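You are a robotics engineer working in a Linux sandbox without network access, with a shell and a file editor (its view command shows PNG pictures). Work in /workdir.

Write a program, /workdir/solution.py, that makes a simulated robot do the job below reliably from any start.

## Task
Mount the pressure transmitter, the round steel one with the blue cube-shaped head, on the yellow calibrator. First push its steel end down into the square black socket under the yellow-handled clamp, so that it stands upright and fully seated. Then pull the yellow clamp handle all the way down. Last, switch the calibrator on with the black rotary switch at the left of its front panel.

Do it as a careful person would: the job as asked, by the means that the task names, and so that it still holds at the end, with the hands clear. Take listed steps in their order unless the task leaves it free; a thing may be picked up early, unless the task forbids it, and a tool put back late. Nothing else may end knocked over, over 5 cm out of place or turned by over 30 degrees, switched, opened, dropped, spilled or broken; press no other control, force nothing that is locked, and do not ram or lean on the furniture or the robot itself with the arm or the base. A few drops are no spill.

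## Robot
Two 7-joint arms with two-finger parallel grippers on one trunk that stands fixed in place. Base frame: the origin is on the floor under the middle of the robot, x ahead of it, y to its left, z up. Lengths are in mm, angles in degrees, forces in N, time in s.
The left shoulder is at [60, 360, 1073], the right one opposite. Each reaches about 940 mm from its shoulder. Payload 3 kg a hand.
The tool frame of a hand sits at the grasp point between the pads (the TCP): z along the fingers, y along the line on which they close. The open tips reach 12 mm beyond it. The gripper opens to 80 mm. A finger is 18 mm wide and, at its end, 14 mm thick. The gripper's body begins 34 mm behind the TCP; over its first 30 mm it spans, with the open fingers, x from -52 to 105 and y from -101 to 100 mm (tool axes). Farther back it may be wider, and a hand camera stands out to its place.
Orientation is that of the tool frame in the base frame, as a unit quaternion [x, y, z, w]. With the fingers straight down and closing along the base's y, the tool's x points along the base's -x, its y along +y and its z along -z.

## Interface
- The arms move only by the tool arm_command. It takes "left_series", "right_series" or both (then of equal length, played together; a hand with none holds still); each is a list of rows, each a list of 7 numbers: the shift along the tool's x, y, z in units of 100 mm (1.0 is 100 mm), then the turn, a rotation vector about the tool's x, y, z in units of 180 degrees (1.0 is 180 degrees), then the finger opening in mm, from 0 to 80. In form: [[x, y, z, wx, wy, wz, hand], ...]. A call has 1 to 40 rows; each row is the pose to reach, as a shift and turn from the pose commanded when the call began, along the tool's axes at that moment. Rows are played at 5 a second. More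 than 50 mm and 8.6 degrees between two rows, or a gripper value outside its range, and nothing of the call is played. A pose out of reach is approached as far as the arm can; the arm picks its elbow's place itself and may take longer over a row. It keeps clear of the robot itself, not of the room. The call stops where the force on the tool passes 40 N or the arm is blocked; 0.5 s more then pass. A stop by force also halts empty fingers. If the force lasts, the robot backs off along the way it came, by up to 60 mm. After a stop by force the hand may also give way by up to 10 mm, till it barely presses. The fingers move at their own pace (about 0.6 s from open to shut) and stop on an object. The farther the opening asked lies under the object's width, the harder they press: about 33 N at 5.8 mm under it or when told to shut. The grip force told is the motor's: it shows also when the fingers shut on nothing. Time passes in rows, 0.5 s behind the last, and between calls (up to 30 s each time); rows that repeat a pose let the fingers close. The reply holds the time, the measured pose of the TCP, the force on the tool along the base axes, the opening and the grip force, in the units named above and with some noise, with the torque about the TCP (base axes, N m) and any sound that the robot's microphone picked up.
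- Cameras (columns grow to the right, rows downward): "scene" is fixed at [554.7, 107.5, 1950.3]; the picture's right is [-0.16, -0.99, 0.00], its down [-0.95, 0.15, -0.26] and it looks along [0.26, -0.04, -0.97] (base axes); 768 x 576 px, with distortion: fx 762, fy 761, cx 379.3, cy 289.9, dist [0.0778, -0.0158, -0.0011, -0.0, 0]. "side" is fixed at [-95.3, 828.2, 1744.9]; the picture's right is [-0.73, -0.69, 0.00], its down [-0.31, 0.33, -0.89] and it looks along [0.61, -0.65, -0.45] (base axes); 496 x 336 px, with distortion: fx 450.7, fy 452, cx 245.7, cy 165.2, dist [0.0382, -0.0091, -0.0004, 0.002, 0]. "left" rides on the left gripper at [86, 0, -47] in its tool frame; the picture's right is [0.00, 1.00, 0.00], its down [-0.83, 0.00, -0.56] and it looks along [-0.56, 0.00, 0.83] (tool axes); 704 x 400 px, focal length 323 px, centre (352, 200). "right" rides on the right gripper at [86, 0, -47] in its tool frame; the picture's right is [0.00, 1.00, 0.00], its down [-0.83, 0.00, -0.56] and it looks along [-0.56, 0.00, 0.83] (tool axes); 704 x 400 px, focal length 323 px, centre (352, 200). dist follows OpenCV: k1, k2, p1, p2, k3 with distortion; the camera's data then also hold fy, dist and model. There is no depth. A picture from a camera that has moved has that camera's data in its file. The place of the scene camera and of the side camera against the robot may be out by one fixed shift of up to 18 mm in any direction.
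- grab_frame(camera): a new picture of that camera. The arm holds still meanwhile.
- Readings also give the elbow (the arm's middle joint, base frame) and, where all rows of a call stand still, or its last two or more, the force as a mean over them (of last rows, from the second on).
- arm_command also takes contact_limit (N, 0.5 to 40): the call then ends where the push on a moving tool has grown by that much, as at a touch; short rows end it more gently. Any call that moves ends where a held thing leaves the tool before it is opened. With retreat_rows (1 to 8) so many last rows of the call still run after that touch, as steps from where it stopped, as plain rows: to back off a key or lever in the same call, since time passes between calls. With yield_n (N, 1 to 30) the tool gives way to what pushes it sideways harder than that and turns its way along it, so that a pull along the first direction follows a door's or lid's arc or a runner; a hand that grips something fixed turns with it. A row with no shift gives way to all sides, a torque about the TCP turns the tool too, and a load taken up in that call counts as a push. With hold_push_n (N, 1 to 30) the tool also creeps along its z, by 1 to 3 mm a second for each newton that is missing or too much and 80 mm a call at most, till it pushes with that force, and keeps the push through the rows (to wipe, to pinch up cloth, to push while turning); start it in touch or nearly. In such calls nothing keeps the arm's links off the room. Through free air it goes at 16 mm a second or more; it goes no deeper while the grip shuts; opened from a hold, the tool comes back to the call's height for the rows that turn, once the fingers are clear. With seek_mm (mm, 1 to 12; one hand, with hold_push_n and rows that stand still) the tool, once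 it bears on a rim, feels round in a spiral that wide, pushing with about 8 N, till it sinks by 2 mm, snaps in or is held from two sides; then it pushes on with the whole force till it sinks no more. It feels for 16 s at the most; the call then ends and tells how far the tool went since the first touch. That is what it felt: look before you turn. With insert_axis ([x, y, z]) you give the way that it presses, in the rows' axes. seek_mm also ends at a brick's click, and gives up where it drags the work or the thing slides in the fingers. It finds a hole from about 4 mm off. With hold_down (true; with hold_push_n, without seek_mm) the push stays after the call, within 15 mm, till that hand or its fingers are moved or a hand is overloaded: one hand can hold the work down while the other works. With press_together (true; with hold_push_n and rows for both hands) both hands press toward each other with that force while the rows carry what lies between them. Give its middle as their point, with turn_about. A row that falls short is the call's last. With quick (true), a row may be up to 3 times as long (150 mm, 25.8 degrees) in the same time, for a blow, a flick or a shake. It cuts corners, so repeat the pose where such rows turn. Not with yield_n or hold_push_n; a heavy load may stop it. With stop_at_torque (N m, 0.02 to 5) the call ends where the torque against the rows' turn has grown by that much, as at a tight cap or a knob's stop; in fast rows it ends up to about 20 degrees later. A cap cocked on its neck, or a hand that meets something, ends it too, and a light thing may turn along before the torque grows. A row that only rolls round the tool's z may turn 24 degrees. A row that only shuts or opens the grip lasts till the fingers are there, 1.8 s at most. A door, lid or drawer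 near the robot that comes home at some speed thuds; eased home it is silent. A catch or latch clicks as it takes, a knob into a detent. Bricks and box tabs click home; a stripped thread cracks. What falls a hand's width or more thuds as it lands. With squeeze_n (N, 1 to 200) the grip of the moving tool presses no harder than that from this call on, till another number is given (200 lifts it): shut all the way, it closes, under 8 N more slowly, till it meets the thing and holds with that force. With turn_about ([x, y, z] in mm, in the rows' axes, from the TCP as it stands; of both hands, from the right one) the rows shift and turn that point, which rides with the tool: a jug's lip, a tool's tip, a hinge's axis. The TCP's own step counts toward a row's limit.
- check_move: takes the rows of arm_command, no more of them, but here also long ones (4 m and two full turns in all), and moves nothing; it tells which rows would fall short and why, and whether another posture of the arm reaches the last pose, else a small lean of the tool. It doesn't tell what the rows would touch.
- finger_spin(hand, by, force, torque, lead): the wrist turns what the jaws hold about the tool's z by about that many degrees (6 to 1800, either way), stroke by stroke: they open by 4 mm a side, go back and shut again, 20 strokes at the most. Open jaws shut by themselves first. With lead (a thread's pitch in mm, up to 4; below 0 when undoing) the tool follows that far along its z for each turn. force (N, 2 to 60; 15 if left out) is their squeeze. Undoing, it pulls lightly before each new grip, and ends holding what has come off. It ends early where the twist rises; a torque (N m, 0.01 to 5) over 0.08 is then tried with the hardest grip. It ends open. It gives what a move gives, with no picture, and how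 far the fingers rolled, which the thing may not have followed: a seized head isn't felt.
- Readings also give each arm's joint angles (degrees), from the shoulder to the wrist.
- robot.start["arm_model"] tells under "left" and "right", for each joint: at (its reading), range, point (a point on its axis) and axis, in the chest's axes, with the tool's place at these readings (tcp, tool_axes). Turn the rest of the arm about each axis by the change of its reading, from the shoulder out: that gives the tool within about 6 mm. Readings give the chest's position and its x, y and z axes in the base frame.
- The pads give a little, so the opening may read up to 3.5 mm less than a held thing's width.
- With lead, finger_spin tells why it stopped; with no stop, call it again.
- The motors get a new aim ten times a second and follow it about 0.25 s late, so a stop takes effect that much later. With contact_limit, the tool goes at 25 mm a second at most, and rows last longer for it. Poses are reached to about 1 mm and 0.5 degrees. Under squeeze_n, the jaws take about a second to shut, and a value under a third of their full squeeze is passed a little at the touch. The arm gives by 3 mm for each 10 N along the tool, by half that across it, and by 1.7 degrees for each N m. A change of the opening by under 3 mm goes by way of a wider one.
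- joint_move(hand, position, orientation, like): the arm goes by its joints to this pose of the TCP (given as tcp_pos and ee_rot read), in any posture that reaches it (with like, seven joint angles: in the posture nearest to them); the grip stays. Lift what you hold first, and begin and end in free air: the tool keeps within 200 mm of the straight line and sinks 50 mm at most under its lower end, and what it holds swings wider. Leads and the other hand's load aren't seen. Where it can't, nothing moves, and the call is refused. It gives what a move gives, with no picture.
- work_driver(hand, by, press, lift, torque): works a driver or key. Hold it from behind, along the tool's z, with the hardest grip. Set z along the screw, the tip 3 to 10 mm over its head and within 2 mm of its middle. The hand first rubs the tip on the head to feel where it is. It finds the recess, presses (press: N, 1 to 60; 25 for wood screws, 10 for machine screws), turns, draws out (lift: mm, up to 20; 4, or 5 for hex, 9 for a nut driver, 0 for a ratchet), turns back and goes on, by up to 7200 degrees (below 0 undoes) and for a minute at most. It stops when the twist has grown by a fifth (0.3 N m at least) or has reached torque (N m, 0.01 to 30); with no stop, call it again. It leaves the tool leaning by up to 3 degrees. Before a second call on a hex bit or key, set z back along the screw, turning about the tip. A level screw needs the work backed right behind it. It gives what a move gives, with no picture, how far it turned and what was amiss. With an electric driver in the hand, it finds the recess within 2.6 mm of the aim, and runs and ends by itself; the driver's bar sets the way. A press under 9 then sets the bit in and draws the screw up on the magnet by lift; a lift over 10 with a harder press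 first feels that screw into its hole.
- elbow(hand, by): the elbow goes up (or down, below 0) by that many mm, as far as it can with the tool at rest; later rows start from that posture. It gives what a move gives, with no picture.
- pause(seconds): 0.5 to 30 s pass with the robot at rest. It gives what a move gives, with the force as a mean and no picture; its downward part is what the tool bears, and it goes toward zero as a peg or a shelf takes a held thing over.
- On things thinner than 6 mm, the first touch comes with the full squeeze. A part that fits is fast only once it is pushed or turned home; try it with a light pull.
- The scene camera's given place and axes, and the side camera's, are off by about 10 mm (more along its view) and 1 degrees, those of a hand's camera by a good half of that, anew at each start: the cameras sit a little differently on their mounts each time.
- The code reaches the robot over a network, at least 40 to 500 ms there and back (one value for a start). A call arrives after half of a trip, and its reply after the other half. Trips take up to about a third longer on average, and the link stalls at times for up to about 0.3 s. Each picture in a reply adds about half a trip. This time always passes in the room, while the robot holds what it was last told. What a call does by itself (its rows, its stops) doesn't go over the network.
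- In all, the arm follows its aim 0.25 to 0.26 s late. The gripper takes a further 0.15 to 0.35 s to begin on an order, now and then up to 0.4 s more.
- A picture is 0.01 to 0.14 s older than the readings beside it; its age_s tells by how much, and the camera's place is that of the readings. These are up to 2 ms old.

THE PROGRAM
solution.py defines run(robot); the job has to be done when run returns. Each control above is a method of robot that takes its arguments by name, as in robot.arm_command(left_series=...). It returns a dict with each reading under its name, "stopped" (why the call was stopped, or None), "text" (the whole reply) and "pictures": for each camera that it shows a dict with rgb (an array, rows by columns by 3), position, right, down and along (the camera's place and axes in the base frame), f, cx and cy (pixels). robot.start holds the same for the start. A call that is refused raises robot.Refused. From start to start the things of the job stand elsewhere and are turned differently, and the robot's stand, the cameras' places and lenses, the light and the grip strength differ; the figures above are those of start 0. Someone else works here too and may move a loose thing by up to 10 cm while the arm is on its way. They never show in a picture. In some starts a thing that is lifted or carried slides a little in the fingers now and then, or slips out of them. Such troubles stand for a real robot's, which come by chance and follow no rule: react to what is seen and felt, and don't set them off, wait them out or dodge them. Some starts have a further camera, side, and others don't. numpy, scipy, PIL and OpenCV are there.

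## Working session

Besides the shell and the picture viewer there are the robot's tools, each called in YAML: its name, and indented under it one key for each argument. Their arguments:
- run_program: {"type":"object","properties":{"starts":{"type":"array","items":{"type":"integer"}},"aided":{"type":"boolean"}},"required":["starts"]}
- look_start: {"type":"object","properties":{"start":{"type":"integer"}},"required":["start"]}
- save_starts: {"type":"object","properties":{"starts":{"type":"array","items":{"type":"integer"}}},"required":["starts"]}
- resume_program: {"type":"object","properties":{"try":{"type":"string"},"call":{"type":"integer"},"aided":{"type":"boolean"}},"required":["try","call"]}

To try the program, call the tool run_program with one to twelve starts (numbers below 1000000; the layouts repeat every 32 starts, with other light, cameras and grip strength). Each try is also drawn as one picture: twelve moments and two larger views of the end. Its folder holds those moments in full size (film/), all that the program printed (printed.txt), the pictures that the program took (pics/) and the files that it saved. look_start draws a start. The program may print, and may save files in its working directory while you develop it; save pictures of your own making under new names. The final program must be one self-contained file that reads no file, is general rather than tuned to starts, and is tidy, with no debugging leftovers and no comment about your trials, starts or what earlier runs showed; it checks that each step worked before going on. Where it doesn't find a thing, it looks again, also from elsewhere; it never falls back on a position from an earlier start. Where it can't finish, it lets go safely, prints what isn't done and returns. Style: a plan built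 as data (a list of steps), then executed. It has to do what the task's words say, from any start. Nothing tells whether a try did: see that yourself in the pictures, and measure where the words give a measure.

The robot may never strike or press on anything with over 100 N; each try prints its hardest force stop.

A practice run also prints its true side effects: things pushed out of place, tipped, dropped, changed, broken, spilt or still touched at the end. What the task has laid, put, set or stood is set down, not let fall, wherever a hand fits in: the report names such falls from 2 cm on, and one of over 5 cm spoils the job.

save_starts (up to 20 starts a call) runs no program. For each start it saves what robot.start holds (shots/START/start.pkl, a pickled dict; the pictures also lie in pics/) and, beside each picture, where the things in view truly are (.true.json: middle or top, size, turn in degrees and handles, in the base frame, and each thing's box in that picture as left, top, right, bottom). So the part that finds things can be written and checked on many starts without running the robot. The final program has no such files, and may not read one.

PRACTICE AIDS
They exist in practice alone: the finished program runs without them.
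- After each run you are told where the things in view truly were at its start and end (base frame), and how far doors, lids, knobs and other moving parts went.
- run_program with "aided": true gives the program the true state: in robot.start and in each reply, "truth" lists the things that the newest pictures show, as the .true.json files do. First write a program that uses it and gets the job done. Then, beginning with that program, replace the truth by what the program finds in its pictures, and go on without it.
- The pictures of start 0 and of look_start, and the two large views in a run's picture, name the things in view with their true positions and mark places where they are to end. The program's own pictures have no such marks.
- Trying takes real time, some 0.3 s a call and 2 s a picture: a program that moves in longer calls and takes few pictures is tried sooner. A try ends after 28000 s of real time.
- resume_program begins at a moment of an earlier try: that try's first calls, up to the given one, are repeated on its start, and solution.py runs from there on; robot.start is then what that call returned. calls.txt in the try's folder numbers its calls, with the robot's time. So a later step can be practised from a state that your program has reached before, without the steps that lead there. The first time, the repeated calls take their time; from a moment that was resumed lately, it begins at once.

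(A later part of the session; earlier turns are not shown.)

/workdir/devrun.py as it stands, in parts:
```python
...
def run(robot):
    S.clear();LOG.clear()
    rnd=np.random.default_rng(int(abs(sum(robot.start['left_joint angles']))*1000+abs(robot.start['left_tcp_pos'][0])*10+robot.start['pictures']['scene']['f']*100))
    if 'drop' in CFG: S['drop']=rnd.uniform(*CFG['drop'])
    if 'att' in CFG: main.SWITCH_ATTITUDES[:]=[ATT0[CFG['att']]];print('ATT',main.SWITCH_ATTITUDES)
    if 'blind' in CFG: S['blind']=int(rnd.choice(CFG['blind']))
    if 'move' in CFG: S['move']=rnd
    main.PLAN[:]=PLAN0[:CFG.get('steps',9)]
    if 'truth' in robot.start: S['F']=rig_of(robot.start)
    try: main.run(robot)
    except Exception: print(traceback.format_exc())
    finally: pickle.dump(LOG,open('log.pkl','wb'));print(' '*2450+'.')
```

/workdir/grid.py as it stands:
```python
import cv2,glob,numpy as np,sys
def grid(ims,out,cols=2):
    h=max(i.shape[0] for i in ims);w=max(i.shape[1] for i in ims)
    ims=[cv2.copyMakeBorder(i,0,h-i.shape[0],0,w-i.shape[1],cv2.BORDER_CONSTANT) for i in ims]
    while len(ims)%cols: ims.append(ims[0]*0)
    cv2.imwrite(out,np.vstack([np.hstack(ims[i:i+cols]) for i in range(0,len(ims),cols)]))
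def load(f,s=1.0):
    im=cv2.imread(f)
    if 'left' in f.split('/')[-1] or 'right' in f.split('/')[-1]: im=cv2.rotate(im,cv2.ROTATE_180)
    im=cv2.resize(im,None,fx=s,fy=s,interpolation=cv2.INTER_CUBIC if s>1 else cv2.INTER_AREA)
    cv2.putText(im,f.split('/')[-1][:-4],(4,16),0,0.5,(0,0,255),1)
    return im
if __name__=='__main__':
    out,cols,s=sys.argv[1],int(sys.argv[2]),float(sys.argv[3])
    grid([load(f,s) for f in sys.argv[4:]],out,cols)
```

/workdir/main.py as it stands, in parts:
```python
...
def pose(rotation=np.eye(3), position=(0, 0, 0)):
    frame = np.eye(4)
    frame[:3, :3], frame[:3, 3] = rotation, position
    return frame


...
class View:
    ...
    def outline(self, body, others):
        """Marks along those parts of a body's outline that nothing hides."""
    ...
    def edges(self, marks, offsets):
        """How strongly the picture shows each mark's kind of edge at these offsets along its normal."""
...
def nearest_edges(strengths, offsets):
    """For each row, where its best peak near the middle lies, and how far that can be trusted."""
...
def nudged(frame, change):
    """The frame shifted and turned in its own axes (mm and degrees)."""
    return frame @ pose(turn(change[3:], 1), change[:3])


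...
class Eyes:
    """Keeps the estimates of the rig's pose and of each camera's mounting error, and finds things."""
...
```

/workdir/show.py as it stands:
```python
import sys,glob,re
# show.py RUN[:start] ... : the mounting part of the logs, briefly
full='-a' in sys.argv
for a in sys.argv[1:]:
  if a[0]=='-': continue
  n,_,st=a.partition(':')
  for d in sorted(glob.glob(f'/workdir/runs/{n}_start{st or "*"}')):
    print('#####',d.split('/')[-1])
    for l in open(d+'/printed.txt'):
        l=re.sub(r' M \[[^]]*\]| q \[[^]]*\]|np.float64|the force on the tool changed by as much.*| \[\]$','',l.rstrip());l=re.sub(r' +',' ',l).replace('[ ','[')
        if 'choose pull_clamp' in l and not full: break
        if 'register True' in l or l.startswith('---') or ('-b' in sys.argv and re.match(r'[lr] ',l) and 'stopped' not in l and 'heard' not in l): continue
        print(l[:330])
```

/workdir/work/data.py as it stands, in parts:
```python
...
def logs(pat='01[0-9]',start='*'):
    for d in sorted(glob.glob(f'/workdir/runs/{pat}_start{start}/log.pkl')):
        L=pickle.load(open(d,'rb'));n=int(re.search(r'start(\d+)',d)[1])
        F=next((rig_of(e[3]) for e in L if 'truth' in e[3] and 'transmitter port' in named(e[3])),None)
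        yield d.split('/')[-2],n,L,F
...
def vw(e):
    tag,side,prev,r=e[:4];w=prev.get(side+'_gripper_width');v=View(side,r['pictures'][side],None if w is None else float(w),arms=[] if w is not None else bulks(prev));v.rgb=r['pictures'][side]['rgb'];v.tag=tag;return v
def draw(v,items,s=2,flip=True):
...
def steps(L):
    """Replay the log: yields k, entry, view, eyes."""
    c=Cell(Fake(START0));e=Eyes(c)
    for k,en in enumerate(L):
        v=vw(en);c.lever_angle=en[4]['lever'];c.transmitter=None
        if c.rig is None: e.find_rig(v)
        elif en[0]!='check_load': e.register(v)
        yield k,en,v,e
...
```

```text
start 970305: the program ran to its end; ended at 548 s after 260 calls; force stops 0; side effects: none; picture: runs/021_start970305/film.png
truly, at the start (base frame, mm): pressure transmitter middle [699.0, 48.0, 898.0], turned -105.0 degrees; transmitter port top [898.0, 92.0, 862.0], turned -45.0 degrees; transmitter clamp middle [948.0, 141.0, 1100.0], turned to 85.0 degrees (shut 0.0, open 85.0); loop calibrator power switch middle [936.0, 236.0, 895.0], turned to -0.0 degrees (shut 0.0, open 70.0); register clamp middle [714.0, 389.0, 1050.0], turned to 85.0 degrees (shut 0.0, open 85.0); register clamp head middle [688.0, 363.0, 1020.0], slid to -0.0 (shut 0.0, open 9.0)
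truly, at the end (base frame, mm): pressure transmitter middle [699.0, 48.0, 898.0], turned -105.0 degrees; transmitter port top [898.0, 92.0, 862.0], turned -45.0 degrees; transmitter clamp middle [948.0, 141.0, 1100.0], turned to 85.0 degrees (shut 0.0, open 85.0); loop calibrator power switch middle [936.0, 236.0, 895.0], turned to -0.0 degrees (shut 0.0, open 70.0); meter register middle [627.0, 160.0, 873.0], turned -53.0 degrees; transmitter clamp head middle [924.0, 117.0, 1070.0], slid to -0.0 (shut 0.0, open 9.0); register clamp head middle [688.0, 363.0, 1020.0], slid to -0.0 (shut 0.0, open 9.0); data logger middle [872.0, -80.0, 890.0], turned -50.0 degrees; register clamp middle [714.0, 389.0, 1050.0], turned to 85.0 degrees (shut 0.0, open 85.0); meter register middle [524.0, 270.0, 873.0], turned -39.0 degrees; register drive spindle middle [708.0, 340.0, 884.0], slid to 0.0 (shut -1.0, open 17.0); register run button middle [826.0, 352.0, 900.0], slid to -0.0 (shut 0.0, open 4.0); loop pressure dial middle [1036.0, 133.0, 900.0], turned to -0.0 degrees (shut 0.0, open 180.0); data logger middle [985.0, -165.0, 890.0], turned -30.0 degrees
truly, parts that move: transmitter clamp turns from 0 (shut) to 85 (open) degrees: 85 at the start, 85 to 85 on the way, 85 at the end; loop calibrator power switch turns from 0 (shut) to 70 (open) degrees: -0 at the start, -0 to -0 on the way, -0 at the end; register clamp turns from 0 (shut) to 85 (open) degrees: 85 at the start, 85 to 85 on the way, 85 at the end; register clamp head slides from 0 (shut) to 9 (open) mm: -0 at the start, -0 to -0 on the way, -0 at the end; transmitter clamp head slides from 0 (shut) to 9 (open) mm: -0 at the start, -0 to -0 on the way, -0 at the end; register drive spindle slides from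 -1 (shut) to 17 (open) mm: 0 at the start, 0 to 0 on the way, 0 at the end; loop pressure dial turns from 0 (shut) to 180 (open) degrees: -0 at the start, -0 to -0 on the way, -0 at the end; register run button slides from 0 (shut) to 4 (open) mm: -0 at the start, -0 to -0 on the way, -0 at the end
 see that everything holds; take the hands away
                                                                                                                                                                                                                                                                                                                                                                                                                                                                                                                                                                                                                                                                                                                                                                                                                                                                                                                                                                                                                                                                                                                                                                                                                                                                                                                                                                                                                                                                                                                                                                                                                                                                                                                                                                                                                                                                                                                                                                                                                                                                                                                                   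                                                                                                                                                                                                                                                                                                                                                                                                               .

start 558982: the program ran to its end; ended at 398 s after 211 calls; force stops 0; side effects: none; picture: runs/021_start558982/film.png
truly, at the start (base frame, mm): pressure transmitter middle [865.0, -16.0, 898.0], turned 43.0 degrees; transmitter port top [898.0, 92.0, 862.0], turned -45.0 degrees; transmitter clamp middle [947.0, 141.0, 1100.0], turned to 85.0 degrees (shut 0.0, open 85.0); loop calibrator power switch middle [936.0, 236.0, 895.0], turned to -0.0 degrees (shut 0.0, open 70.0)
truly, at the end (base frame, mm): pressure transmitter middle [941.0, -37.0, 869.0], turned -130.0 degrees; transmitter port top [898.0, 92.0, 862.0], turned -45.0 degrees; transmitter clamp middle [947.0, 141.0, 1100.0], turned to 85.0 degrees (shut 0.0, open 85.0); loop calibrator power switch middle [936.0, 236.0, 895.0], turned to -0.0 degrees (shut 0.0, open 70.0); coil test contact head middle [548.0, 562.0, 1062.0], slid to -0.0 (shut 0.0, open 9.0); coil test contact middle [572.0, 586.0, 1082.0], turned to 85.0 degrees (shut 0.0, open 85.0)
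truly, parts that move: transmitter clamp turns from 0 (shut) to 85 (open) degrees: 85 at the start, 85 to 85 on the way, 85 at the end; loop calibrator power switch turns from 0 (shut) to 70 (open) degrees: -0 at the start, -0 to -0 on the way, -0 at the end; register clamp head slides from 0 (shut) to 9 (open) mm: -0 at the start, -0 to -0 on the way, -0 at the end; register clamp turns from 0 (shut) to 85 (open) degrees: 85 at the start, 85 to 85 on the way, 85 at the end; transmitter clamp head slides from 0 (shut) to 9 (open) mm: -0 at the start, -0 to -0 on the way, -0 at the end; register drive spindle slides from -1 (shut) to 17 (open) mm: 0 at the start, 0 to 0 on the way, 0 at the end; loop pressure dial turns from 0 (shut) to 180 (open) degrees: -0 at the start, -0 to -0 on the way, -0 at the end; register run button slides from 0 (shut) to 4 (open) mm: -0 at the start, -0 to -0 on the way, -0 at the end
 see that everything holds; take the hands away
                                                                                                                                                                                                                                                                                                                                                                                                                                                                                                                                                                                                                                                                                                                                                                                                                                                                                                                                                                                                                                                                                                                                                                                                                                                                                                                                                                                                                                                                               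                                                                                                                                                                                                                                                                                                                                                                                                                                                                                                                                                                                                                                                                                                                                                                                                                                                                                                                                                                                                                                                                   .
```

```bash
cd /workdir; python show.py 021:970305 -a -b | cut -c1-260 | head -50
```

```text
##### 021_start970305
find_rig scene True
 [5] search [-172.5 110.1 1. ] tilt 0.1 yaw 120 | true centre [-173. 110.2 53.7] tilt 0 yaw 120 ERR [0.5 -0.1 -4.7]
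 [7] search [-172.8 109.8 1.6] tilt 0.1 yaw 121 | true centre [-172.5 110.1 54.1] tilt 0 yaw 120 ERR [-0.2 -0.3 -4.5]
 [7] clutter [[-193, -286, -177, -262, 60], [-169, 186, -121, 290, 60], [-161, 346, -113, 450, 60], [-137, -302, -97, -222, 75], [-25, -358, -9, -342, 60], [135, -430, 199, -406, 100], [-169, 194, -137, 274, 90], [-153, 346, -137, 426, 82], [-137, -286, -105, 
 choose plan_transfer ('left', (28.0), 11.6, 2.6)
 [8] register False left rig err [0.5 -0.6 -6.2] -0.05
 [8] follow [-159. 82.7 -0.2] tilt 0.0 yaw 121 | true centre [-172.5 110.1 54.1] tilt 0 yaw 120 ERR [13.4 -27.4 -6.3]
seat the transmitter in the socket: the transmitter is no longer as it was
 choose plan_transfer ('left', (32.3), 16.2, 4.2)
 [9] register False left rig err [0.6 -0.6 -6.2] -0.05
 [9] follow NONE | true centre [-172.5 110.1 54.1] tilt 0 yaw 120
seat the transmitter in the socket: the transmitter is no longer as it was
 [12] search [-172.2 109.8 1. ] tilt 0.1 yaw 120 | true centre [-172.5 110.4 54.3] tilt 0 yaw 120 ERR [0.4 -0.6 -5.3]
 [14] search [-172.6 109.5 1.4] tilt 0.1 yaw 121 | true centre [-172.3 110. 54.4] tilt 0 yaw 120 ERR [-0.2 -0.5 -5. ]
 [14] clutter [[-193, -286, -177, -262, 60], [-161, 186, -121, 298, 60], [-161, 354, -113, 458, 60], [-137, -302, -97, -222, 70], [-25, -358, -9, -342, 60], [135, -430, 199, -406, 100], [-161, 194, -137, 274, 90], [-153, 354, -137, 426, 86], [-137, -286, -105,
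 choose plan_transfer ('left', (28.5), 16.2, 8.9)
 [15] register False left rig err [0.4 -0.6 -6.4] -0.06
 [15] follow NONE | true centre [-172.3 110. 54.4] tilt 0 yaw 120
seat the transmitter in the socket: the transmitter is no longer as it was
 [18] search [-171.5 110. 0.7] tilt 0.0 yaw 121 | true centre [-172.3 110.5 54.6] tilt 0 yaw 120 ERR [0.8 -0.5 -5.8]
 [20] search [-172.5 109.7 1.7] tilt 0.1 yaw 121 | true centre [-172.2 110.2 54.5] tilt 0 yaw 120 ERR [-0.3 -0.5 -4.9]
 [20] clutter [[-169, 186, -121, 298, 60], [-161, 354, -113, 458, 60], [-129, -302, -97, -222, 70], [135, -430, 199, -406, 100], [-161, 194, -137, 274, 90], [-153, 354, -137, 426, 80], [-129, -278, -105, -222, 100], [135, -430, 199, -406, 100]]
 choose plan_transfer ('left', (28.0), 11.6, 2.6)
 [21] register False left rig err [0.2 -0.8 -6.6] -0.07
 [21] follow NONE | true centre [-172.2 110.2 54.5] tilt 0 yaw 120
seat the transmitter in the socket: the transmitter is no longer as it was
 [24] search [-172.1 110.1 1.5] tilt 0.0 yaw 119 | true centre [-172.3 110.6 54.7] tilt 0 yaw 120 ERR [0.2 -0.5 -5.3]
 [26] search [-172.5 109.8 1.9] tilt 0.1 yaw 120 | true centre [-172.1 110.2 54.7] tilt 0 yaw 120 ERR [-0.3 -0.4 -4.8]
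 [26] clutter [[-169, 186, -121, 298, 60], [-161, 354, -113, 458, 60], [-137, -302, -97, -222, 80], [-25, -366, -9, -342, 60], [119, -430, 199, -406, 100], [-161, 194, -137, 274, 90], [-153, 354, -137, 426, 86], [-137, -278, -105, -222, 100], [119, -430, 199, 
 choose plan_transfer ('left', (28.0), 11.6, 2.6)
 [27] register False left rig err [0.1 -0.9 -6.8] -0.09
 [27] follow [-158.6 82.4 0.2] tilt 0.0 yaw 121 | true centre [-172.1 110.2 54.7] tilt 0 yaw 120 ERR [13.6 -27.9 -6.6]
seat the transmitter in the socket: the transmitter is no longer as it was
 choose plan_transfer ('left', (32.3), 16.2, 4.2)
 [28] register False left rig err [0.1 -0.9 -6.8] -0.09
 [28] follow NONE | true centre [-172.1 110.2 54.7] tilt 0 yaw 120
seat the transmitter in the socket: the transmitter is no longer as it was
 [31] search [-171.2 110.3 0.7] tilt 0.0 yaw 120 | true centre [-172.1 110.5 55. ] tilt 0 yaw 120 ERR [0.9 -0.2 -6.3]
 [33] search [-172.6 109.9 1.8] tilt 0.1 yaw 121 | true centre [-172. 110.2 54.9] tilt 0 yaw 120 ERR [-0.5 -0.2 -5.1]
 [33] clutter [[-193, -278, -177, -262, 60], [-169, 186, -121, 298, 60], [-161, 354, -113, 458, 60], [-137, -302, -97, -222, 70], [-25, -358, -9, -342, 60], [135, -430, 199, -406, 100], [-161, 194, -137, 274, 90], [-153, 354, -137, 426, 86], [-137, -278, -105,
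 choose plan_transfer ('left', (28.0), 11.6, 2.6)
 [34] register False left rig err [0. -0.9 -6.9] -0.11
 [34] follow [-158.1 82. 0.4] tilt 0.0 yaw 121 | true centre [-172. 110.2 54.8] tilt 0 yaw 120 ERR [14. -28.2 -6.5]
seat the transmitter in the socket: the transmitter is no longer as it was
 choose plan_transfer ('left', (32.3), 16.2, 4.2)
 [35] register False left rig err [0. -0.9 -6.9] -0.11
 [35] follow NONE | true centre [-172.1 110.2 54.8] tilt 0 yaw 120
seat the transmitter in the socket: the transmitter is no longer as it was
 [38] search [-172.6 109.4 0.7] tilt 0.1 yaw 121 | true centre [-172.1 110.5 54.9] tilt 0 yaw 120 ERR [-0.5 -1.1 -6.3]
```

```bash
cd /workdir && python show.py 021:558982 -a -b | cut -c1-230 | head -70; python show.py 021:779017 -a -b | cut -c1-260
```

```text
##### 021_start558982
find_rig scene True
 [5] search [-99.8 -53.9 0.1] tilt 0.0 yaw -91 | true centre [-100.6 -53.1 48.3] tilt 0 yaw -92 ERR [0.7 -0.8 -0.3]
 [7] search [-100. -53.6 0.4] tilt 0.1 yaw -90 | true centre [-100.3 -52.7 47.8] tilt 0 yaw -92 ERR [0.2 -0.9 0.6]
 [7] clutter [[-177, -430, -145, -358, 100], [-169, 194, -121, 298, 60], [-145, 338, -113, 378, 60], [95, -430, 127, -406, 100], [135, -430, 199, -406, 100], [-177, -430, -145, -358, 100], [-169, 194, -137, 282, 100], [-145, 338, 
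 choose plan_transfer ('left', (17.7), 11.6, 6.3)
 [8] follow [-99.5 -55.6 -0.3] tilt 0.1 yaw -95 | true centre [-100.1 -52.7 47.9] tilt 0 yaw -92 ERR [0.6 -3. -0.2]
 [9] follow [-99.8 -54.6 0.6] tilt 0.1 yaw -95 | true centre [-100.2 -52.6 47.6] tilt 0 yaw -92 ERR [0.4 -2. 1. ]
l send2<deliver t 62.4 p [-100.3 -52.7 132.3] F [0.3 0.3 -0.8] w 0.0 21.9 ['stopped in row 3 (left hand): the held thing left the tool; the commanded pose is now the measured one']
seat the transmitter in the socket: the transmitter has slipped out of the fingers
 [13] search [-64.8 -74. 19.9] tilt 89.4 yaw -175 | true centre [-61.4 -121.2 18.8] tilt 90 yaw 95 ERR [0.7 -0.6 1.6]
 [15] search [-65. -73.6 20.5] tilt 90.4 yaw -175 | true centre [-61.3 -121.1 18.9] tilt 90 yaw 95 ERR [0.7 -0.3 1.2]
 [15] clutter [[-177, -430, -145, -358, 100], [-169, 194, -121, 298, 60], [-145, 338, -113, 378, 60], [87, -430, 127, -406, 100], [135, -430, 199, -406, 100], [-177, -430, -145, -358, 100], [-169, 194, -137, 282, 100], [-145, 338,
 choose plan_transfer None
 choose plan_transfer None
 choose plan_transfer None
seat the transmitter in the socket: no hand has a way with the transmitter
 [18] search [-64.8 -74.3 19.2] tilt 88.8 yaw -176 | true centre [-61.5 -121.2 19.2] tilt 90 yaw 95 ERR [0.6 -0.9 1.1]
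 [20] search [-65.2 -73.7 20.4] tilt 90.3 yaw -175 | true centre [-61.2 -121.3 19.2] tilt 90 yaw 95 ERR [0.5 -0.2 0.9]
 [20] clutter [[-177, -430, -145, -358, 100], [-169, 194, -121, 298, 60], [-145, 338, -113, 378, 60], [103, -430, 127, -406, 100], [135, -430, 199, -406, 100], [-177, -430, -145, -358, 100], [-169, 194, -137, 282, 100], [-145, 338
 choose plan_transfer None
 choose plan_transfer None
 choose plan_transfer None
seat the transmitter in the socket: no hand has a way with the transmitter
 [23] search [-65. -74.4 19.5] tilt 89.0 yaw -176 | true centre [-61.4 -121.2 19.2] tilt 90 yaw 95 ERR [0.5 -1. 1.1]
 [25] search [-65.2 -74.2 19.8] tilt 89.8 yaw -175 | true centre [-61.3 -121.3 19.3] tilt 90 yaw 95 ERR [0.5 -0.7 0.7]
 [25] clutter [[-177, -430, -145, -358, 100], [-169, 194, -121, 298, 60], [-145, 338, -113, 378, 60], [95, -430, 119, -406, 100], [135, -430, 199, -406, 100], [-177, -430, -145, -358, 100], [-169, 194, -137, 282, 100], [-145, 338,
 choose plan_transfer None
 choose plan_transfer None
 choose plan_transfer None
seat the transmitter in the socket: no hand has a way with the transmitter
 [28] search [-64.8 -74.1 19.6] tilt 88.9 yaw -176 | true centre [-61.4 -121.1 19.4] tilt 90 yaw 95 ERR [0.5 -0.8 1.1]
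 [30] search [-65.2 -73.8 20.6] tilt 90.2 yaw -175 | true centre [-61.3 -121.3 19.3] tilt 90 yaw 95 ERR [0.4 -0.3 1.1]
 [30] clutter [[-177, -430, -145, -358, 100], [-169, 194, -121, 298, 60], [-145, 338, -113, 378, 60], [95, -430, 199, -406, 100], [-177, -430, -145, -358, 100], [-169, 194, -137, 282, 100], [-145, 338, -129, 354, 80], [95, -430, 1
 choose plan_transfer None
 choose plan_transfer None
 choose plan_transfer None
seat the transmitter in the socket: no hand has a way with the transmitter
 [33] search [-64.7 -74.2 19.4] tilt 88.8 yaw -176 | true centre [-61.4 -121.2 19.3] tilt 90 yaw 95 ERR [0.5 -0.8 1.1]
 [35] search [-65. -73.8 20.4] tilt 90.0 yaw -175 | true centre [-61.2 -121.3 19.4] tilt 90 yaw 95 ERR [0.5 -0.3 0.9]
 [35] clutter [[-177, -430, -145, -358, 100], [-169, 194, -121, 298, 60], [-145, 338, -113, 378, 60], [95, -430, 135, -406, 100], [143, -430, 199, -406, 100], [-177, -430, -145, -358, 100], [-169, 194, -137, 282, 100], [-145, 338,
 choose plan_transfer None
 choose plan_transfer None
 choose plan_transfer None
seat the transmitter in the socket: no hand has a way with the transmitter
 [38] search [-64.8 -74.2 19.5] tilt 88.8 yaw -176 | true centre [-61.2 -121.4 19.5] tilt 90 yaw 95 ERR [0.4 -0.6 1. ]
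 [40] search [-65.1 -73.8 20.6] tilt 90.3 yaw -175 | true centre [-61.1 -121.4 19.6] tilt 90 yaw 95 ERR [0.3 -0.2 0.8]
 [40] clutter [[-177, -430, -145, -358, 100], [-169, 194, -121, 298, 60], [-145, 338, -113, 386, 60], [95, -430, 127, -406, 100], [135, -430, 199, -406, 100], [-177, -430, -145, -358, 100], [-169, 194, -137, 282, 100], [-145, 338,
 choose plan_transfer None
 choose plan_transfer None
 choose plan_transfer None
seat the transmitter in the socket: no hand has a way with the transmitter
 [43] search [-64.9 -74.4 19.6] tilt 88.9 yaw -176 | true centre [-61.3 -121.4 19.6] tilt 90 yaw 95 ERR [0.4 -0.9 0.9]
 [45] search [-65.1 -74.3 19.9] tilt 89.8 yaw -175 | true centre [-61.3 -121.4 19.5] tilt 90 yaw 95 ERR [0.4 -0.7 0.6]
 [45] clutter [[-177, -430, -145, -358, 100], [-169, 194, -121, 298, 60], [-145, 338, -113, 378, 60], [95, -430, 119, -406, 100], [135, -430, 199, -406, 100], [-177, -430, -145, -358, 100], [-169, 194, -137, 282, 100], [-145, 338,
 choose plan_transfer None
 choose plan_transfer None
 choose plan_transfer None
seat the transmitter in the socket: no hand has a way with the transmitter
 [48] search [-65.1 -74.3 19.8] tilt 89.2 yaw -175 | true centre [-61.5 -121.4 19.4] tilt 90 yaw 95 ERR [0.5 -0.8 1.1]
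 [50] search [-65.1 -74. 20.1] tilt 89.8 yaw -175 | true centre [-61.3 -121.4 19.4] tilt 90 yaw 95 ERR [0.5 -0.4 0.9]
 [50] clutter [[-177, -430, -145, -358, 100], [-169, 194, -121, 298, 60], [-145, 338, -113, 386, 60], [95, -430, 127, -406, 100], [135, -430, 199, -406, 100], [-177, -430, -145, -358, 100], [-169, 194, -137, 282, 100], [-145, 338,
 choose plan_transfer None
 choose plan_transfer None
 choose plan_transfer None
seat the transmitter in the socket: no hand has a way with the transmitter
 [53] search [-64.8 -74.4 19.3] tilt 88.8 yaw -176 | true centre [-61.4 -121.2 19.4] tilt 90 yaw 95 ERR [0.6 -1. 0.9]
 [55] search [-65. -74.2 20. ] tilt 89.7 yaw -175 | true centre [-61.4 -121.3 19.5] tilt 90 yaw 95 ERR [0.5 -0.7 0.7]
 [55] clutter [[-177, -430, -145, -358, 100], [-169, 194, -121, 298, 60], [-145, 338, -113, 386, 60], [95, -430, 119, -406, 100], [135, -430, 199, -406, 100], [-177, -430, -145, -358, 100], [-169, 194, -137, 282, 100], [-145, 338,
 choose plan_transfer None
##### 021_start779017
find_rig scene True
 [5] search [-199.7 8.9 0.1] tilt 0.0 yaw -124 | true centre [-200.6 9.1 48.5] tilt 0 yaw -125 ERR [0.9 -0.2 -0.4]
 [7] search [-199.8 8.9 0.3] tilt 0.1 yaw -124 | true centre [-200.8 8.9 48.4] tilt 0 yaw -125 ERR [0.9 0. -0.1]
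 [7] clutter [[-169, 186, -113, 290, 60], [-161, 338, -105, 450, 60], [-97, -422, -65, -358, 80], [95, -430, 199, -406, 100], [-169, 194, -137, 274, 90], [-161, 338, -129, 442, 100], [-97, -414, -65, -358, 100], [95, -430, 199, -406, 100]]
 choose plan_transfer ('left', (28.3), 14.3, 5.3)
 [8] follow [-198.6 10.1 0.4] tilt 0.1 yaw -123 | true centre [-200.6 8.7 47.8] tilt 0 yaw -125 ERR [2. 1.4 0.6]
 [9] follow [-198.9 9.8 0.8] tilt 0.1 yaw -122 | true centre [-200.6 8.7 47.9] tilt 0 yaw -125 ERR [1.7 1.1 1. ]
 [10] held [-201.1 8. 47.6] tilt 0.7 yaw -138 | true centre [-202. 8.6 93.8] tilt 0 yaw -140 ERR [0.4 -0.5 1.8]
 [11] held [-1.9 0.8 47.5] tilt 0.3 yaw -179 | true centre [-2.1 0.3 93.7] tilt 0 yaw -180 ERR [0.4 0.4 1.8]
 [12] held [0.7 -0.3 46.8] tilt 0.4 yaw -179 | true centre [-0.6 0.2 92.7] tilt 1 yaw -180 ERR [0.9 -0.4 2.1]
l send2<lower t 65.9 p [2.6 -0.7 96.9] F [-0.2 -0.1 0.8] w 29.6 25.8 ["stopped in row 7 (left hand): 
 [13] held [1.5 -0.7 13.9] tilt 1.2 yaw -178 | true centre [0.4 -0.3 59.3] tilt 1 yaw -180 ERR [0.1 -0.1 2.6]
 [14] follow [2.2 -0.7 12.8] tilt 0.1 yaw 179 | true centre [0.3 -0.4 59.4] tilt 0 yaw 179 ERR [2. -0.4 1.3]
 choose pull_clamp ('left', (41.7), 22.8, 0.5)
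l send2<pull_clamp t 100.0 p [-104.2 -0.8 183.7] F [0.1 -0.8 -1. ] w 28.2 0.1 ['stops so far: 1, the hardest at 40 N', 'stopped in row 10 (left hand): the force on the tool passed its limit at 40 N (the readings are from after the stop); the commanded pose is 
 [16] lever_angle 80.5 true 4.3
 choose pull_clamp ('left', (43.6), 22.8, 0.4)
l send2<pull_clamp t 124.8 p [-105.3 -0.6 170. ] F [1.3 -0.4 2.9] w 28.5 1.5 ['heard: click', 'stops so far: 1, the hardest at 40 N', "stopped in row 29 (left hand): 
 [18] lever_angle 85.0 true 0.0
 choose switch_on ('left', (34.2), 12.7, 0.0)
l send2<switch_on t 161.7 p [126.1 116.5 90. ] F [-3. 2.7 4.5] w 78.8 0.2 ['heard: click', 'stops so far: 1, the hardest at 40 N']
 [21] switch_angle 35.0 true 70.0
 [23] follow [2.3 -2.3 12. ] tilt 0.0 yaw -177 | true centre [1.1 -1.3 59.7] tilt 0 yaw 179 ERR [1.2 -1. 0.3]
 [24] lever_angle 85.0 true 0.0
 [25] switch_angle 25.0 true 70.0
Done: the transmitter is seated and clamped, and the calibrator is on.
 .
```

```bash
cd /workdir && grep -n "pull_clamp" runs/021_start779017/printed.txt | cut -c1-330; grep -n "pull_clamp" runs/021_start686880/printed.txt | cut -c1-250; cat work/pic.py; cat work/f1.py; python work/pic.py 2 021:970305:7,8,9,15
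```

```text
38:   choose pull_clamp ('left', np.float64(41.7), 22.8, 0.5)
41:l send2<pull_clamp t 88.9 p [ 74.8  -0.6 329. ] F [ 0.2  0.1 -0.2] M [0.03, 0.0, -0.0] w 63.9 0.1 q [-4 22  6 91 99 26 79] []
43:l send2<pull_clamp t 97.4 p [-103.    -1.1  192.2] F [ 0.8 -2.5  2.3] M [0.04, 0.02, 0.02] w 28.3 1.7 q [  2  14   7 118 122  40 -31] []
44:l send2<pull_clamp t 100.0 p [-104.2   -0.8  183.7] F [ 0.1 -0.8 -1. ] M [0.01, 0.01, -0.03] w 28.2 0.1 q [  2  15   7 118 121  40 -33] ['stops so far: 1, the hardest at 40 N', 'stopped in row 10 (left hand): the force on the tool passed its limit at 40 N (the readings are from after the stop); the commanded pose is now the m
46:l send2<pull_clamp t 104.0 p [-104.5   86.4  207.1] F [-0.3 -0.   0.1] M [-0.01, -0.01, 0.0] w 64.0 0.1 q [ -2   2   4 132 116  46 -31] ['stops so far: 1, the hardest at 40 N']
49:   choose pull_clamp ('left', np.float64(43.6), 22.8, 0.4)
51:l send2<pull_clamp t 109.9 p [-103.1    0.2  187.9] F [-0.6  0.1 -0.3] M [-0.01, 0.0, -0.02] w 64.0 0.1 q [  2  15   7 119 123  41 -34] ['stops so far: 1, the hardest at 40 N']
53:l send2<pull_clamp t 118.3 p [-103.     0.1  187.8] F [0.1 0.4 0.2] M [0.01, 0.01, -0.01] w 27.8 0.2 q [  2  15   7 119 123  41 -34] ['stops so far: 1, the hardest at 40 N']
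54:l send2<pull_clamp t 124.8 p [-105.3   -0.6  170. ] F [ 1.3 -0.4  2.9] M [-0.01, 0.02, -0.02] w 28.5 1.5 q [  3  16   6 119 123  42 -42] ['heard: click', 'stops so far: 1, the hardest at 40 N', "stopped in row 29 (left hand): the force on the tool changed by as much as was asked; the commanded pose now lies on the row's line,
56:l send2<pull_clamp t 128.8 p [-107.6   87.3  191.8] F [-0.4  0.   0. ] M [-0.01, -0.01, -0.02] w 64.6 0.2 q [ -1   4   4 133 117  47 -40] ['stops so far: 1, the hardest at 40 N']
38:   choose pull_clamp ('left', np.float64(39.5), 34.3, 2.6)
41:l send2<pull_clamp t 74.9 p [ 74.9   0.1 328.8] F [-0.3  0.4  0.1] M [0.0, -0.01, 0.0] w 63.9 0.0 q [ 36  61 -44  54  23   2  23] []
43:l send2<pull_clamp t 83.2 p [-101.6    0.3  191.8] F [-0.1 -0.  -0.4] M [-0.01, -0.01, 0.01] w 27.7 0.0 q [ 58  50 -48  87 -21   1 -30] []
44:l send2<pull_clamp t 89.8 p [-104.8   -0.2  169.1] F [ 1.2 -1.5  2.3] M [-0.01, 0.04, -0.05] w 28.4 1.1 q [ 57  51 -47  86 -27   0 -36] ['heard: click', "stopped in row 30 (left hand): the force on the tool changed by as much as was asked; the com
46:l send2<pull_clamp t 93.9 p [-161.4   56.7  213.2] F [ 0.4  0.1 -0.2] M [-0.01, -0.04, 0.02] w 64.4 0.1 q [ 76  41 -60 105 -31  -1 -33] []
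from data import *
# pic.py RUN:START:k,k,k ...
ims=[]
for a in sys.argv[2:]:
    run,st,ks=a.split(':');name,n,L,F=next(logs(run,st))
    for k in map(int,ks.split(',')):
        e=L[k];im=e[3]['pictures'][e[1]]['rgb'][...,::-1].copy()
        im=cv2.rotate(im,cv2.ROTATE_180) if e[1] in('left','right') else cv2.resize(im,None,fx=400/im.shape[0],fy=400/im.shape[0],interpolation=cv2.INTER_AREA)
        cv2.putText(im,f'{n}:{k} {e[0]}',(2,14),0,.5,(0,0,255),1);ims.append(im)
grid(ims,'/workdir/work/a.png',int(sys.argv[1]))
from data import *
name,n,L,F=next(logs(sys.argv[1],sys.argv[2]));K0,K=int(sys.argv[3]),int(sys.argv[4]);V=[]
for k,en,v,e in steps(L[:K+1]):
    V.append(v)
    if k==K0: e.find_things(V[-5:]);g=e.cell.transmitter
print(g,true_of(e,en))
f,share=e.refine([v],g,FALLEN_DOUBT,g[:3,:3]);print(share,apart(f,g),e.likeness([v],f@QUARTERS),e.likeness([v],g@QUARTERS))
ims=[]
for x in(g,f):
    bs=e.bodies(v,transmitter=False);ims.append(draw(v,[v.outline(Body(bs[0].frame@x,TRANSMITTER_SOLIDS),bs)],1.4))
m=cv2.resize(np.uint8(np.dstack([v.masks[BLUE],v.bench*.4,v.masks[BLACK]*.6])*255),ims[0].shape[1::-1]);ims.append(cv2.rotate(m,cv2.ROTATE_180))
grid(ims,'/workdir/work/a.png',2)
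```

View /workdir/work/a.png

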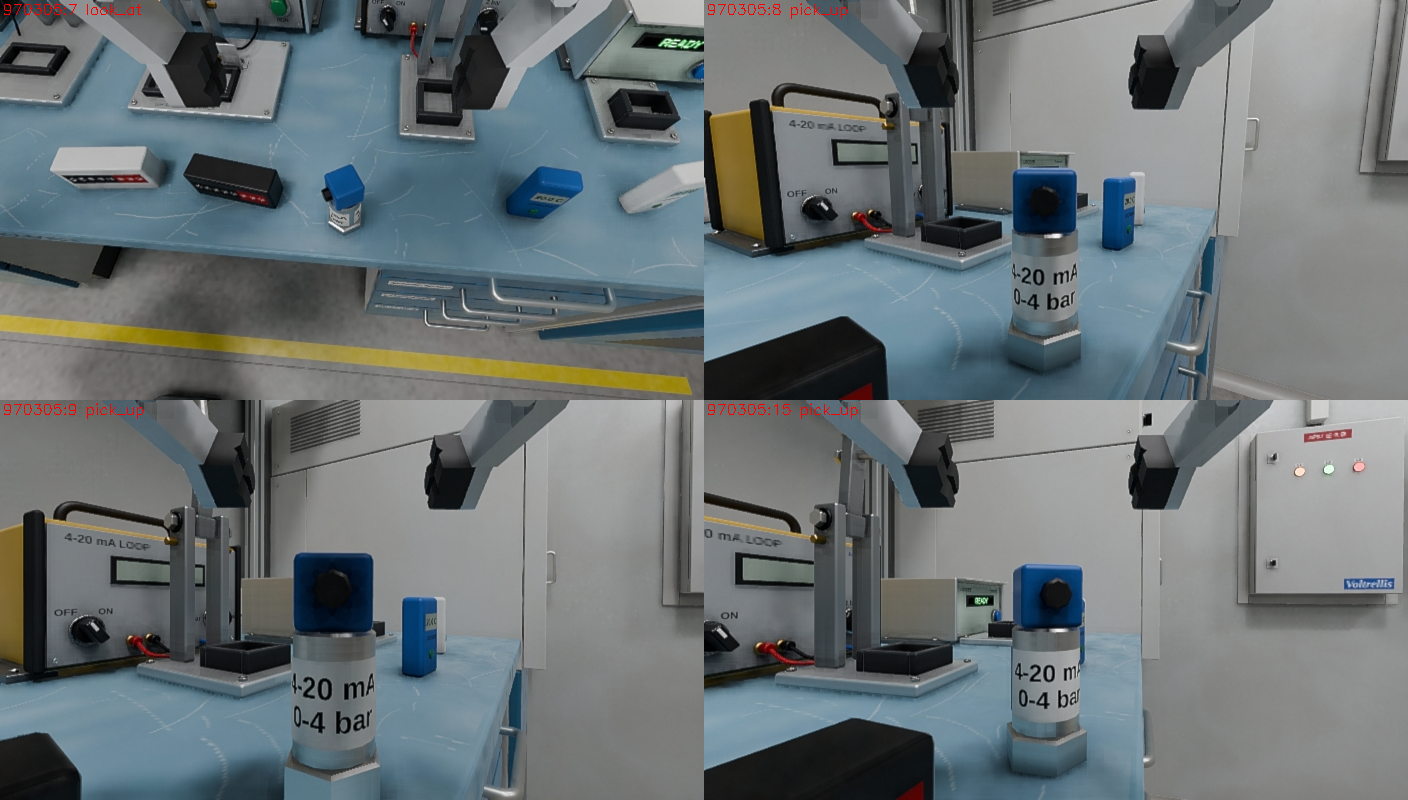

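```bash
cd /workdir && cat > work/r1.py <<'EOF'
from data import *
np.set_printoptions(precision=2)
name,n,L,F=next(logs(sys.argv[1],sys.argv[2]));K=int(sys.argv[3])
m=Eyes.match
def m2(e,v,k=0):
    f=m(e,v,k);i=6+6*CAMERAS.index(v.camera);d=np.linalg.inv(F)@nudged(e.anchor,f.state[:6])
    print('   ',v.camera,k,f'share {f.share:.2f} n {f.count} rig',d[:3,3],'sd',np.sqrt(np.diag(f.cover))[:3],'cam',f.state[i:i+6],'sd',np.sqrt(np.diag(f.cover))[i:i+6]);return f
Eyes.match=m2
for k,en,v,e in steps(L[:K+1]): print(k,en[0],v.focal,v.centre,en[2].get(en[1]+'_gripper_width'))
EOF
OMP_NUM_THREADS=1 python work/r1.py 021 970305 9
```

```text
    scene 0 share 0.81 n 223 rig [12.08  9.03 -0.51] sd [11.41 12.03  1.98] cam [ -1.63  -6.25 -20.66  -0.01  -0.16   0.03] sd [11.05 10.43  4.63  0.32  0.37  0.64]
    scene 0 share 0.09 n 68 rig [-208.5  1110.56    0.06] sd [16.4  15.01  2.  ] cam [ 4.55  1.52  2.28 -0.13  0.32  0.06] sd [11.8  11.43 12.6   0.57  0.57  0.65]
    scene 0 share 0.07 n 220 rig [183.96 207.75  -0.06] sd [13.13 13.23  1.98] cam [-1.32  2.32 -3.53 -0.31 -0.1  -0.47] sd [11.41 11.05  6.8   0.54  0.56  0.67]
    scene 0 share 0.80 n 224 rig [15.14 -6.2  -0.51] sd [11.4  12.11  1.98] cam [  6.35  -0.07 -23.07  -0.26  -0.04  -0.31] sd [11.05 10.43  4.63  0.33  0.37  0.64]
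0 first_views [762. 761.] [378.8 289.4] None
    left 1 share 0.93 n 54 rig [12.08  9.03 -0.51] sd [11.41 12.03  1.99] cam [ -4.13   1.91 -14.36  -0.11  -0.21  -0.3 ] sd [0.89 0.75 0.44 0.39 0.36 0.24]
    left 0 share 0.98 n 205 rig [ 4.54 -0.05 -3.07] sd [0.85 1.37 1.21] cam [ -2.99   1.44 -14.26  -0.36  -0.68  -0.12] sd [0.75 0.38 0.36 0.16 0.29 0.21]
1 look_at [322.8 322.8] [351.5 199.5] 80.0
    left 1 share 0.87 n 54 rig [ 4.51 -0.12 -3.02] sd [0.83 1.36 1.22] cam [ -2.98   1.4  -14.32  -0.37  -0.69  -0.16] sd [0.73 0.34 0.27 0.16 0.29 0.19]
    left 0 share 0.91 n 214 rig [ 1.93 -0.05 -5.26] sd [0.55 0.51 0.69] cam [ -3.12   1.9  -15.     0.03  -0.59  -0.17] sd [0.4  0.27 0.22 0.1  0.13 0.17]
2 look_at [322.8 322.8] [351.5 199.5] 80.0
    scene 0 share 0.81 n 224 rig [ 1.93 -0.03 -5.26] sd [0.58 0.54 0.72] cam [ -0.74   8.69 -22.14  -0.26  -0.66  -1.5 ] sd [4.44 4.51 1.75 0.23 0.24 0.22]
3 overviews [762. 761.] [378.8 289.4] None
    left 1 share 0.91 n 53 rig [ 1.99 -0.06 -5.36] sd [0.6  0.58 0.73] cam [ -3.21   1.99 -14.89   0.05  -0.59  -0.19] sd [0.38 0.26 0.21 0.1  0.13 0.15]
    left 0 share 0.95 n 109 rig [ 1.47 -0.06 -5.55] sd [0.5  0.55 0.7 ] cam [ -2.75   1.95 -14.93   0.01  -0.77  -0.01] sd [0.31 0.25 0.21 0.09 0.1  0.13]
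4 look_at [322.8 322.8] [351.5 199.5] 80.0
    left 1 share 0.89 n 53 rig [ 1.51 -0.06 -5.62] sd [0.54 0.59 0.73] cam [ -2.77   1.99 -14.86   0.02  -0.77  -0.04] sd [0.3  0.24 0.19 0.09 0.1  0.12]
    left 0 share 0.88 n 182 rig [ 1.21 -0.53 -5.75] sd [0.47 0.51 0.61] cam [ -2.73   1.98 -14.94   0.05  -0.78  -0.09] sd [0.29 0.22 0.19 0.08 0.09 0.12]
5 look_at [322.8 322.8] [351.5 199.5] 80.0
    left 1 share 0.89 n 53 rig [ 1.24 -0.54 -5.81] sd [0.51 0.55 0.64] cam [ -2.75   2.03 -14.89   0.05  -0.78  -0.1 ] sd [0.28 0.22 0.18 0.09 0.09 0.11]
    left 0 share 0.91 n 132 rig [ 1.11 -0.66 -5.55] sd [0.49 0.48 0.56] cam [ -2.72   1.97 -14.87   0.02  -0.8   -0.11] sd [0.26 0.21 0.18 0.08 0.08 0.1 ]
6 look_at [322.8 322.8] [351.5 199.5] 80.0
    left 1 share 0.87 n 53 rig [ 1.13 -0.66 -5.6 ] sd [0.52 0.51 0.59] cam [ -2.74   2.   -14.82   0.03  -0.8   -0.12] sd [0.26 0.21 0.18 0.09 0.09 0.1 ]
    left 0 share 0.96 n 73 rig [ 0.54 -0.65 -6.17] sd [0.43 0.45 0.53] cam [ -2.5    2.06 -14.9    0.06  -0.93  -0.08] sd [0.23 0.2  0.17 0.07 0.06 0.1 ]
7 look_at [322.8 322.8] [351.5 199.5] 80.0
    left 1 share 0.90 n 52 rig [ 0.55 -0.64 -6.17] sd [0.47 0.49 0.56] cam [ -2.49   2.07 -14.91   0.06  -0.93  -0.09] sd [0.22 0.2  0.18 0.07 0.07 0.1 ]
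    left 0 share 0.36 n 214 rig [-0.   -0.01 -4.75] sd [0.39 0.4  0.48] cam [ -2.74   1.95 -15.     0.09  -0.84  -0.26] sd [0.19 0.2  0.17 0.07 0.07 0.06]
8 pick_up [322.8 322.8] [351.5 199.5] 60.1
    left 1 share 0.79 n 52 rig [ 0.55 -0.63 -6.17] sd [0.51 0.53 0.59] cam [ -2.48   2.08 -14.91   0.05  -0.92  -0.09] sd [0.22 0.2  0.18 0.08 0.07 0.1 ]
    left 0 share 0.33 n 212 rig [-0.15 -0.18 -4.39] sd [0.41 0.42 0.48] cam [ -2.73   1.94 -15.03   0.11  -0.82  -0.25] sd [0.19 0.2  0.18 0.07 0.07 0.07]
9 pick_up [322.8 322.8] [351.5 199.5] 60.1
```

```bash
cd /workdir && cat > work/r2.py <<'EOF'
from data import *
np.set_printoptions(precision=2)
name,n,L,F=next(logs(sys.argv[1],sys.argv[2]));K=int(sys.argv[3])
ks=[k for k in range(K+1) if L[k][1] in('left','right')];side=L[ks[0]][1];ks=[k for k in ks if L[k][1]==side]
V=[vw(L[k]) for k in ks]
for k,en,v,e in steps(L[:3]): pass
i=6+6*CAMERAS.index(side);cam0=e.state[i:i+6];f0=V[0].focal.copy()
for sc in map(float,sys.argv[4:]):
    for v in V: v.focal=f0*sc
    def shown(s):
        out=[]
        for v in V:
            C=np.linalg.inv(nudged(np.eye(4),s[6:]));rig=Body(C@np.linalg.inv(v.given)@nudged(F,s[:6]),RIG_SOLIDS);fi=Body(C@np.linalg.inv(CAMERA),v.fingers);lv=Body(rig.frame,LEVER_SOLIDS)
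            out+=[(v,rig,[fi,lv]),(v,fi,[rig])]
        return out
    s=np.r_[np.zeros(6),cam0]
    for sd in(1,1,.3,.3):
        f=fit(s,np.diag((sd*np.r_[2,2,3,.01,.01,.3,2,2,3,.4,.4,.4])**2),shown);s=f.state
    per=[]
    for v,b,o in shown(s):
        m=v.outline(b,o);off=np.arange(-4,4.1,.5);mi,tr=nearest_edges(v.edges(m,off),off);per.append(np.mean((tr>.3)&(abs(mi)<1.5*m.blur)))
    print(sc,f'share {f.share:.3f} rig',s[[0,1,2,5]],'cam',s[6:],np.array(per[::2]),np.array(per[1::2]).mean())
for k,v in zip(ks,V):
    r=L[k][2];T=pose(Rotation.from_quat(r[side+'_ee_rot']).as_matrix(),r[side+'_tcp_pos']);d=np.linalg.inv(T)@v.given@np.linalg.inv(CAMERA)
    print(k,'offset',(v.given@np.linalg.inv(CAMERA))[:3,3]-T[:3,3],np.degrees(Rotation.from_matrix(d[:3,:3]).as_rotvec()))
EOF
OMP_NUM_THREADS=1 python work/r2.py 021 970305 9 0.97 0.98 0.99 1 1.01 1.02
```

```text
0.97 share 0.825 rig [ 0.43 -0.89  1.14  0.32] cam [ -2.23   1.26 -11.24  -0.48  -1.06  -0.17] [0.68 0.79 0.77 0.87 0.94 0.53 0.92 0.79] 0.8874643874643874
0.98 share 0.880 rig [-0.07 -0.13  0.49  0.1 ] cam [ -2.53   1.39 -12.53  -0.34  -0.9   -0.09] [0.94 0.9  0.92 0.87 0.95 0.93 0.91 0.69] 0.8851495726495726
0.99 share 0.833 rig [-0.09  0.32 -1.24  0.09] cam [ -2.88   1.4  -13.93  -0.22  -0.79  -0.18] [0.98 0.93 0.93 0.88 0.92 0.96 0.62 0.53] 0.8837082728592163
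1.0 share 0.836 rig [-0.78 -0.52  0.42  0.03] cam [ -5.24  -0.61 -18.3   -0.61  -0.62  -0.04] [0.98 0.92 0.95 0.92 0.92 0.99 0.95 0.89] 0.5169230769230769
1.01 share 0.808 rig [-1.07 -0.62  0.23  0.04] cam [ -6.46  -1.3  -21.1   -0.7   -0.48  -0.06] [0.93 0.9  0.93 0.94 0.9  1.   0.96 0.87] 0.43357843137254903
1.02 share 0.745 rig [-1.35 -0.61 -0.06  0.05] cam [ -7.54  -1.9  -24.01  -0.77  -0.34  -0.1 ] [0.79 0.91 0.88 0.95 0.62 0.93 0.96 0.88] 0.3272448979591837
1 offset [ 3.82  1.91 -1.58] [ 0.02 -0.17 -0.13]
2 offset [ 2.9  -1.37 -3.23] [-0.05  0.03 -0.18]
4 offset [ 2.94  0.65 -2.63] [ 0.02 -0.02 -0.12]
5 offset [ 3.25 -1.42 -3.14] [-0.03 -0.07 -0.12]
6 offset [ 2.07 -1.97 -2.66] [-0.04 -0.12 -0.12]
7 offset [ 1.59  2.06 -3.7 ] [-0.02 -0.09  0.01]
8 offset [ 4.64 -1.59  0.78] [-0.1  -0.05 -0.09]
9 offset [ 4.8  -1.5   1.31] [-0.16  0.04 -0.02]
```

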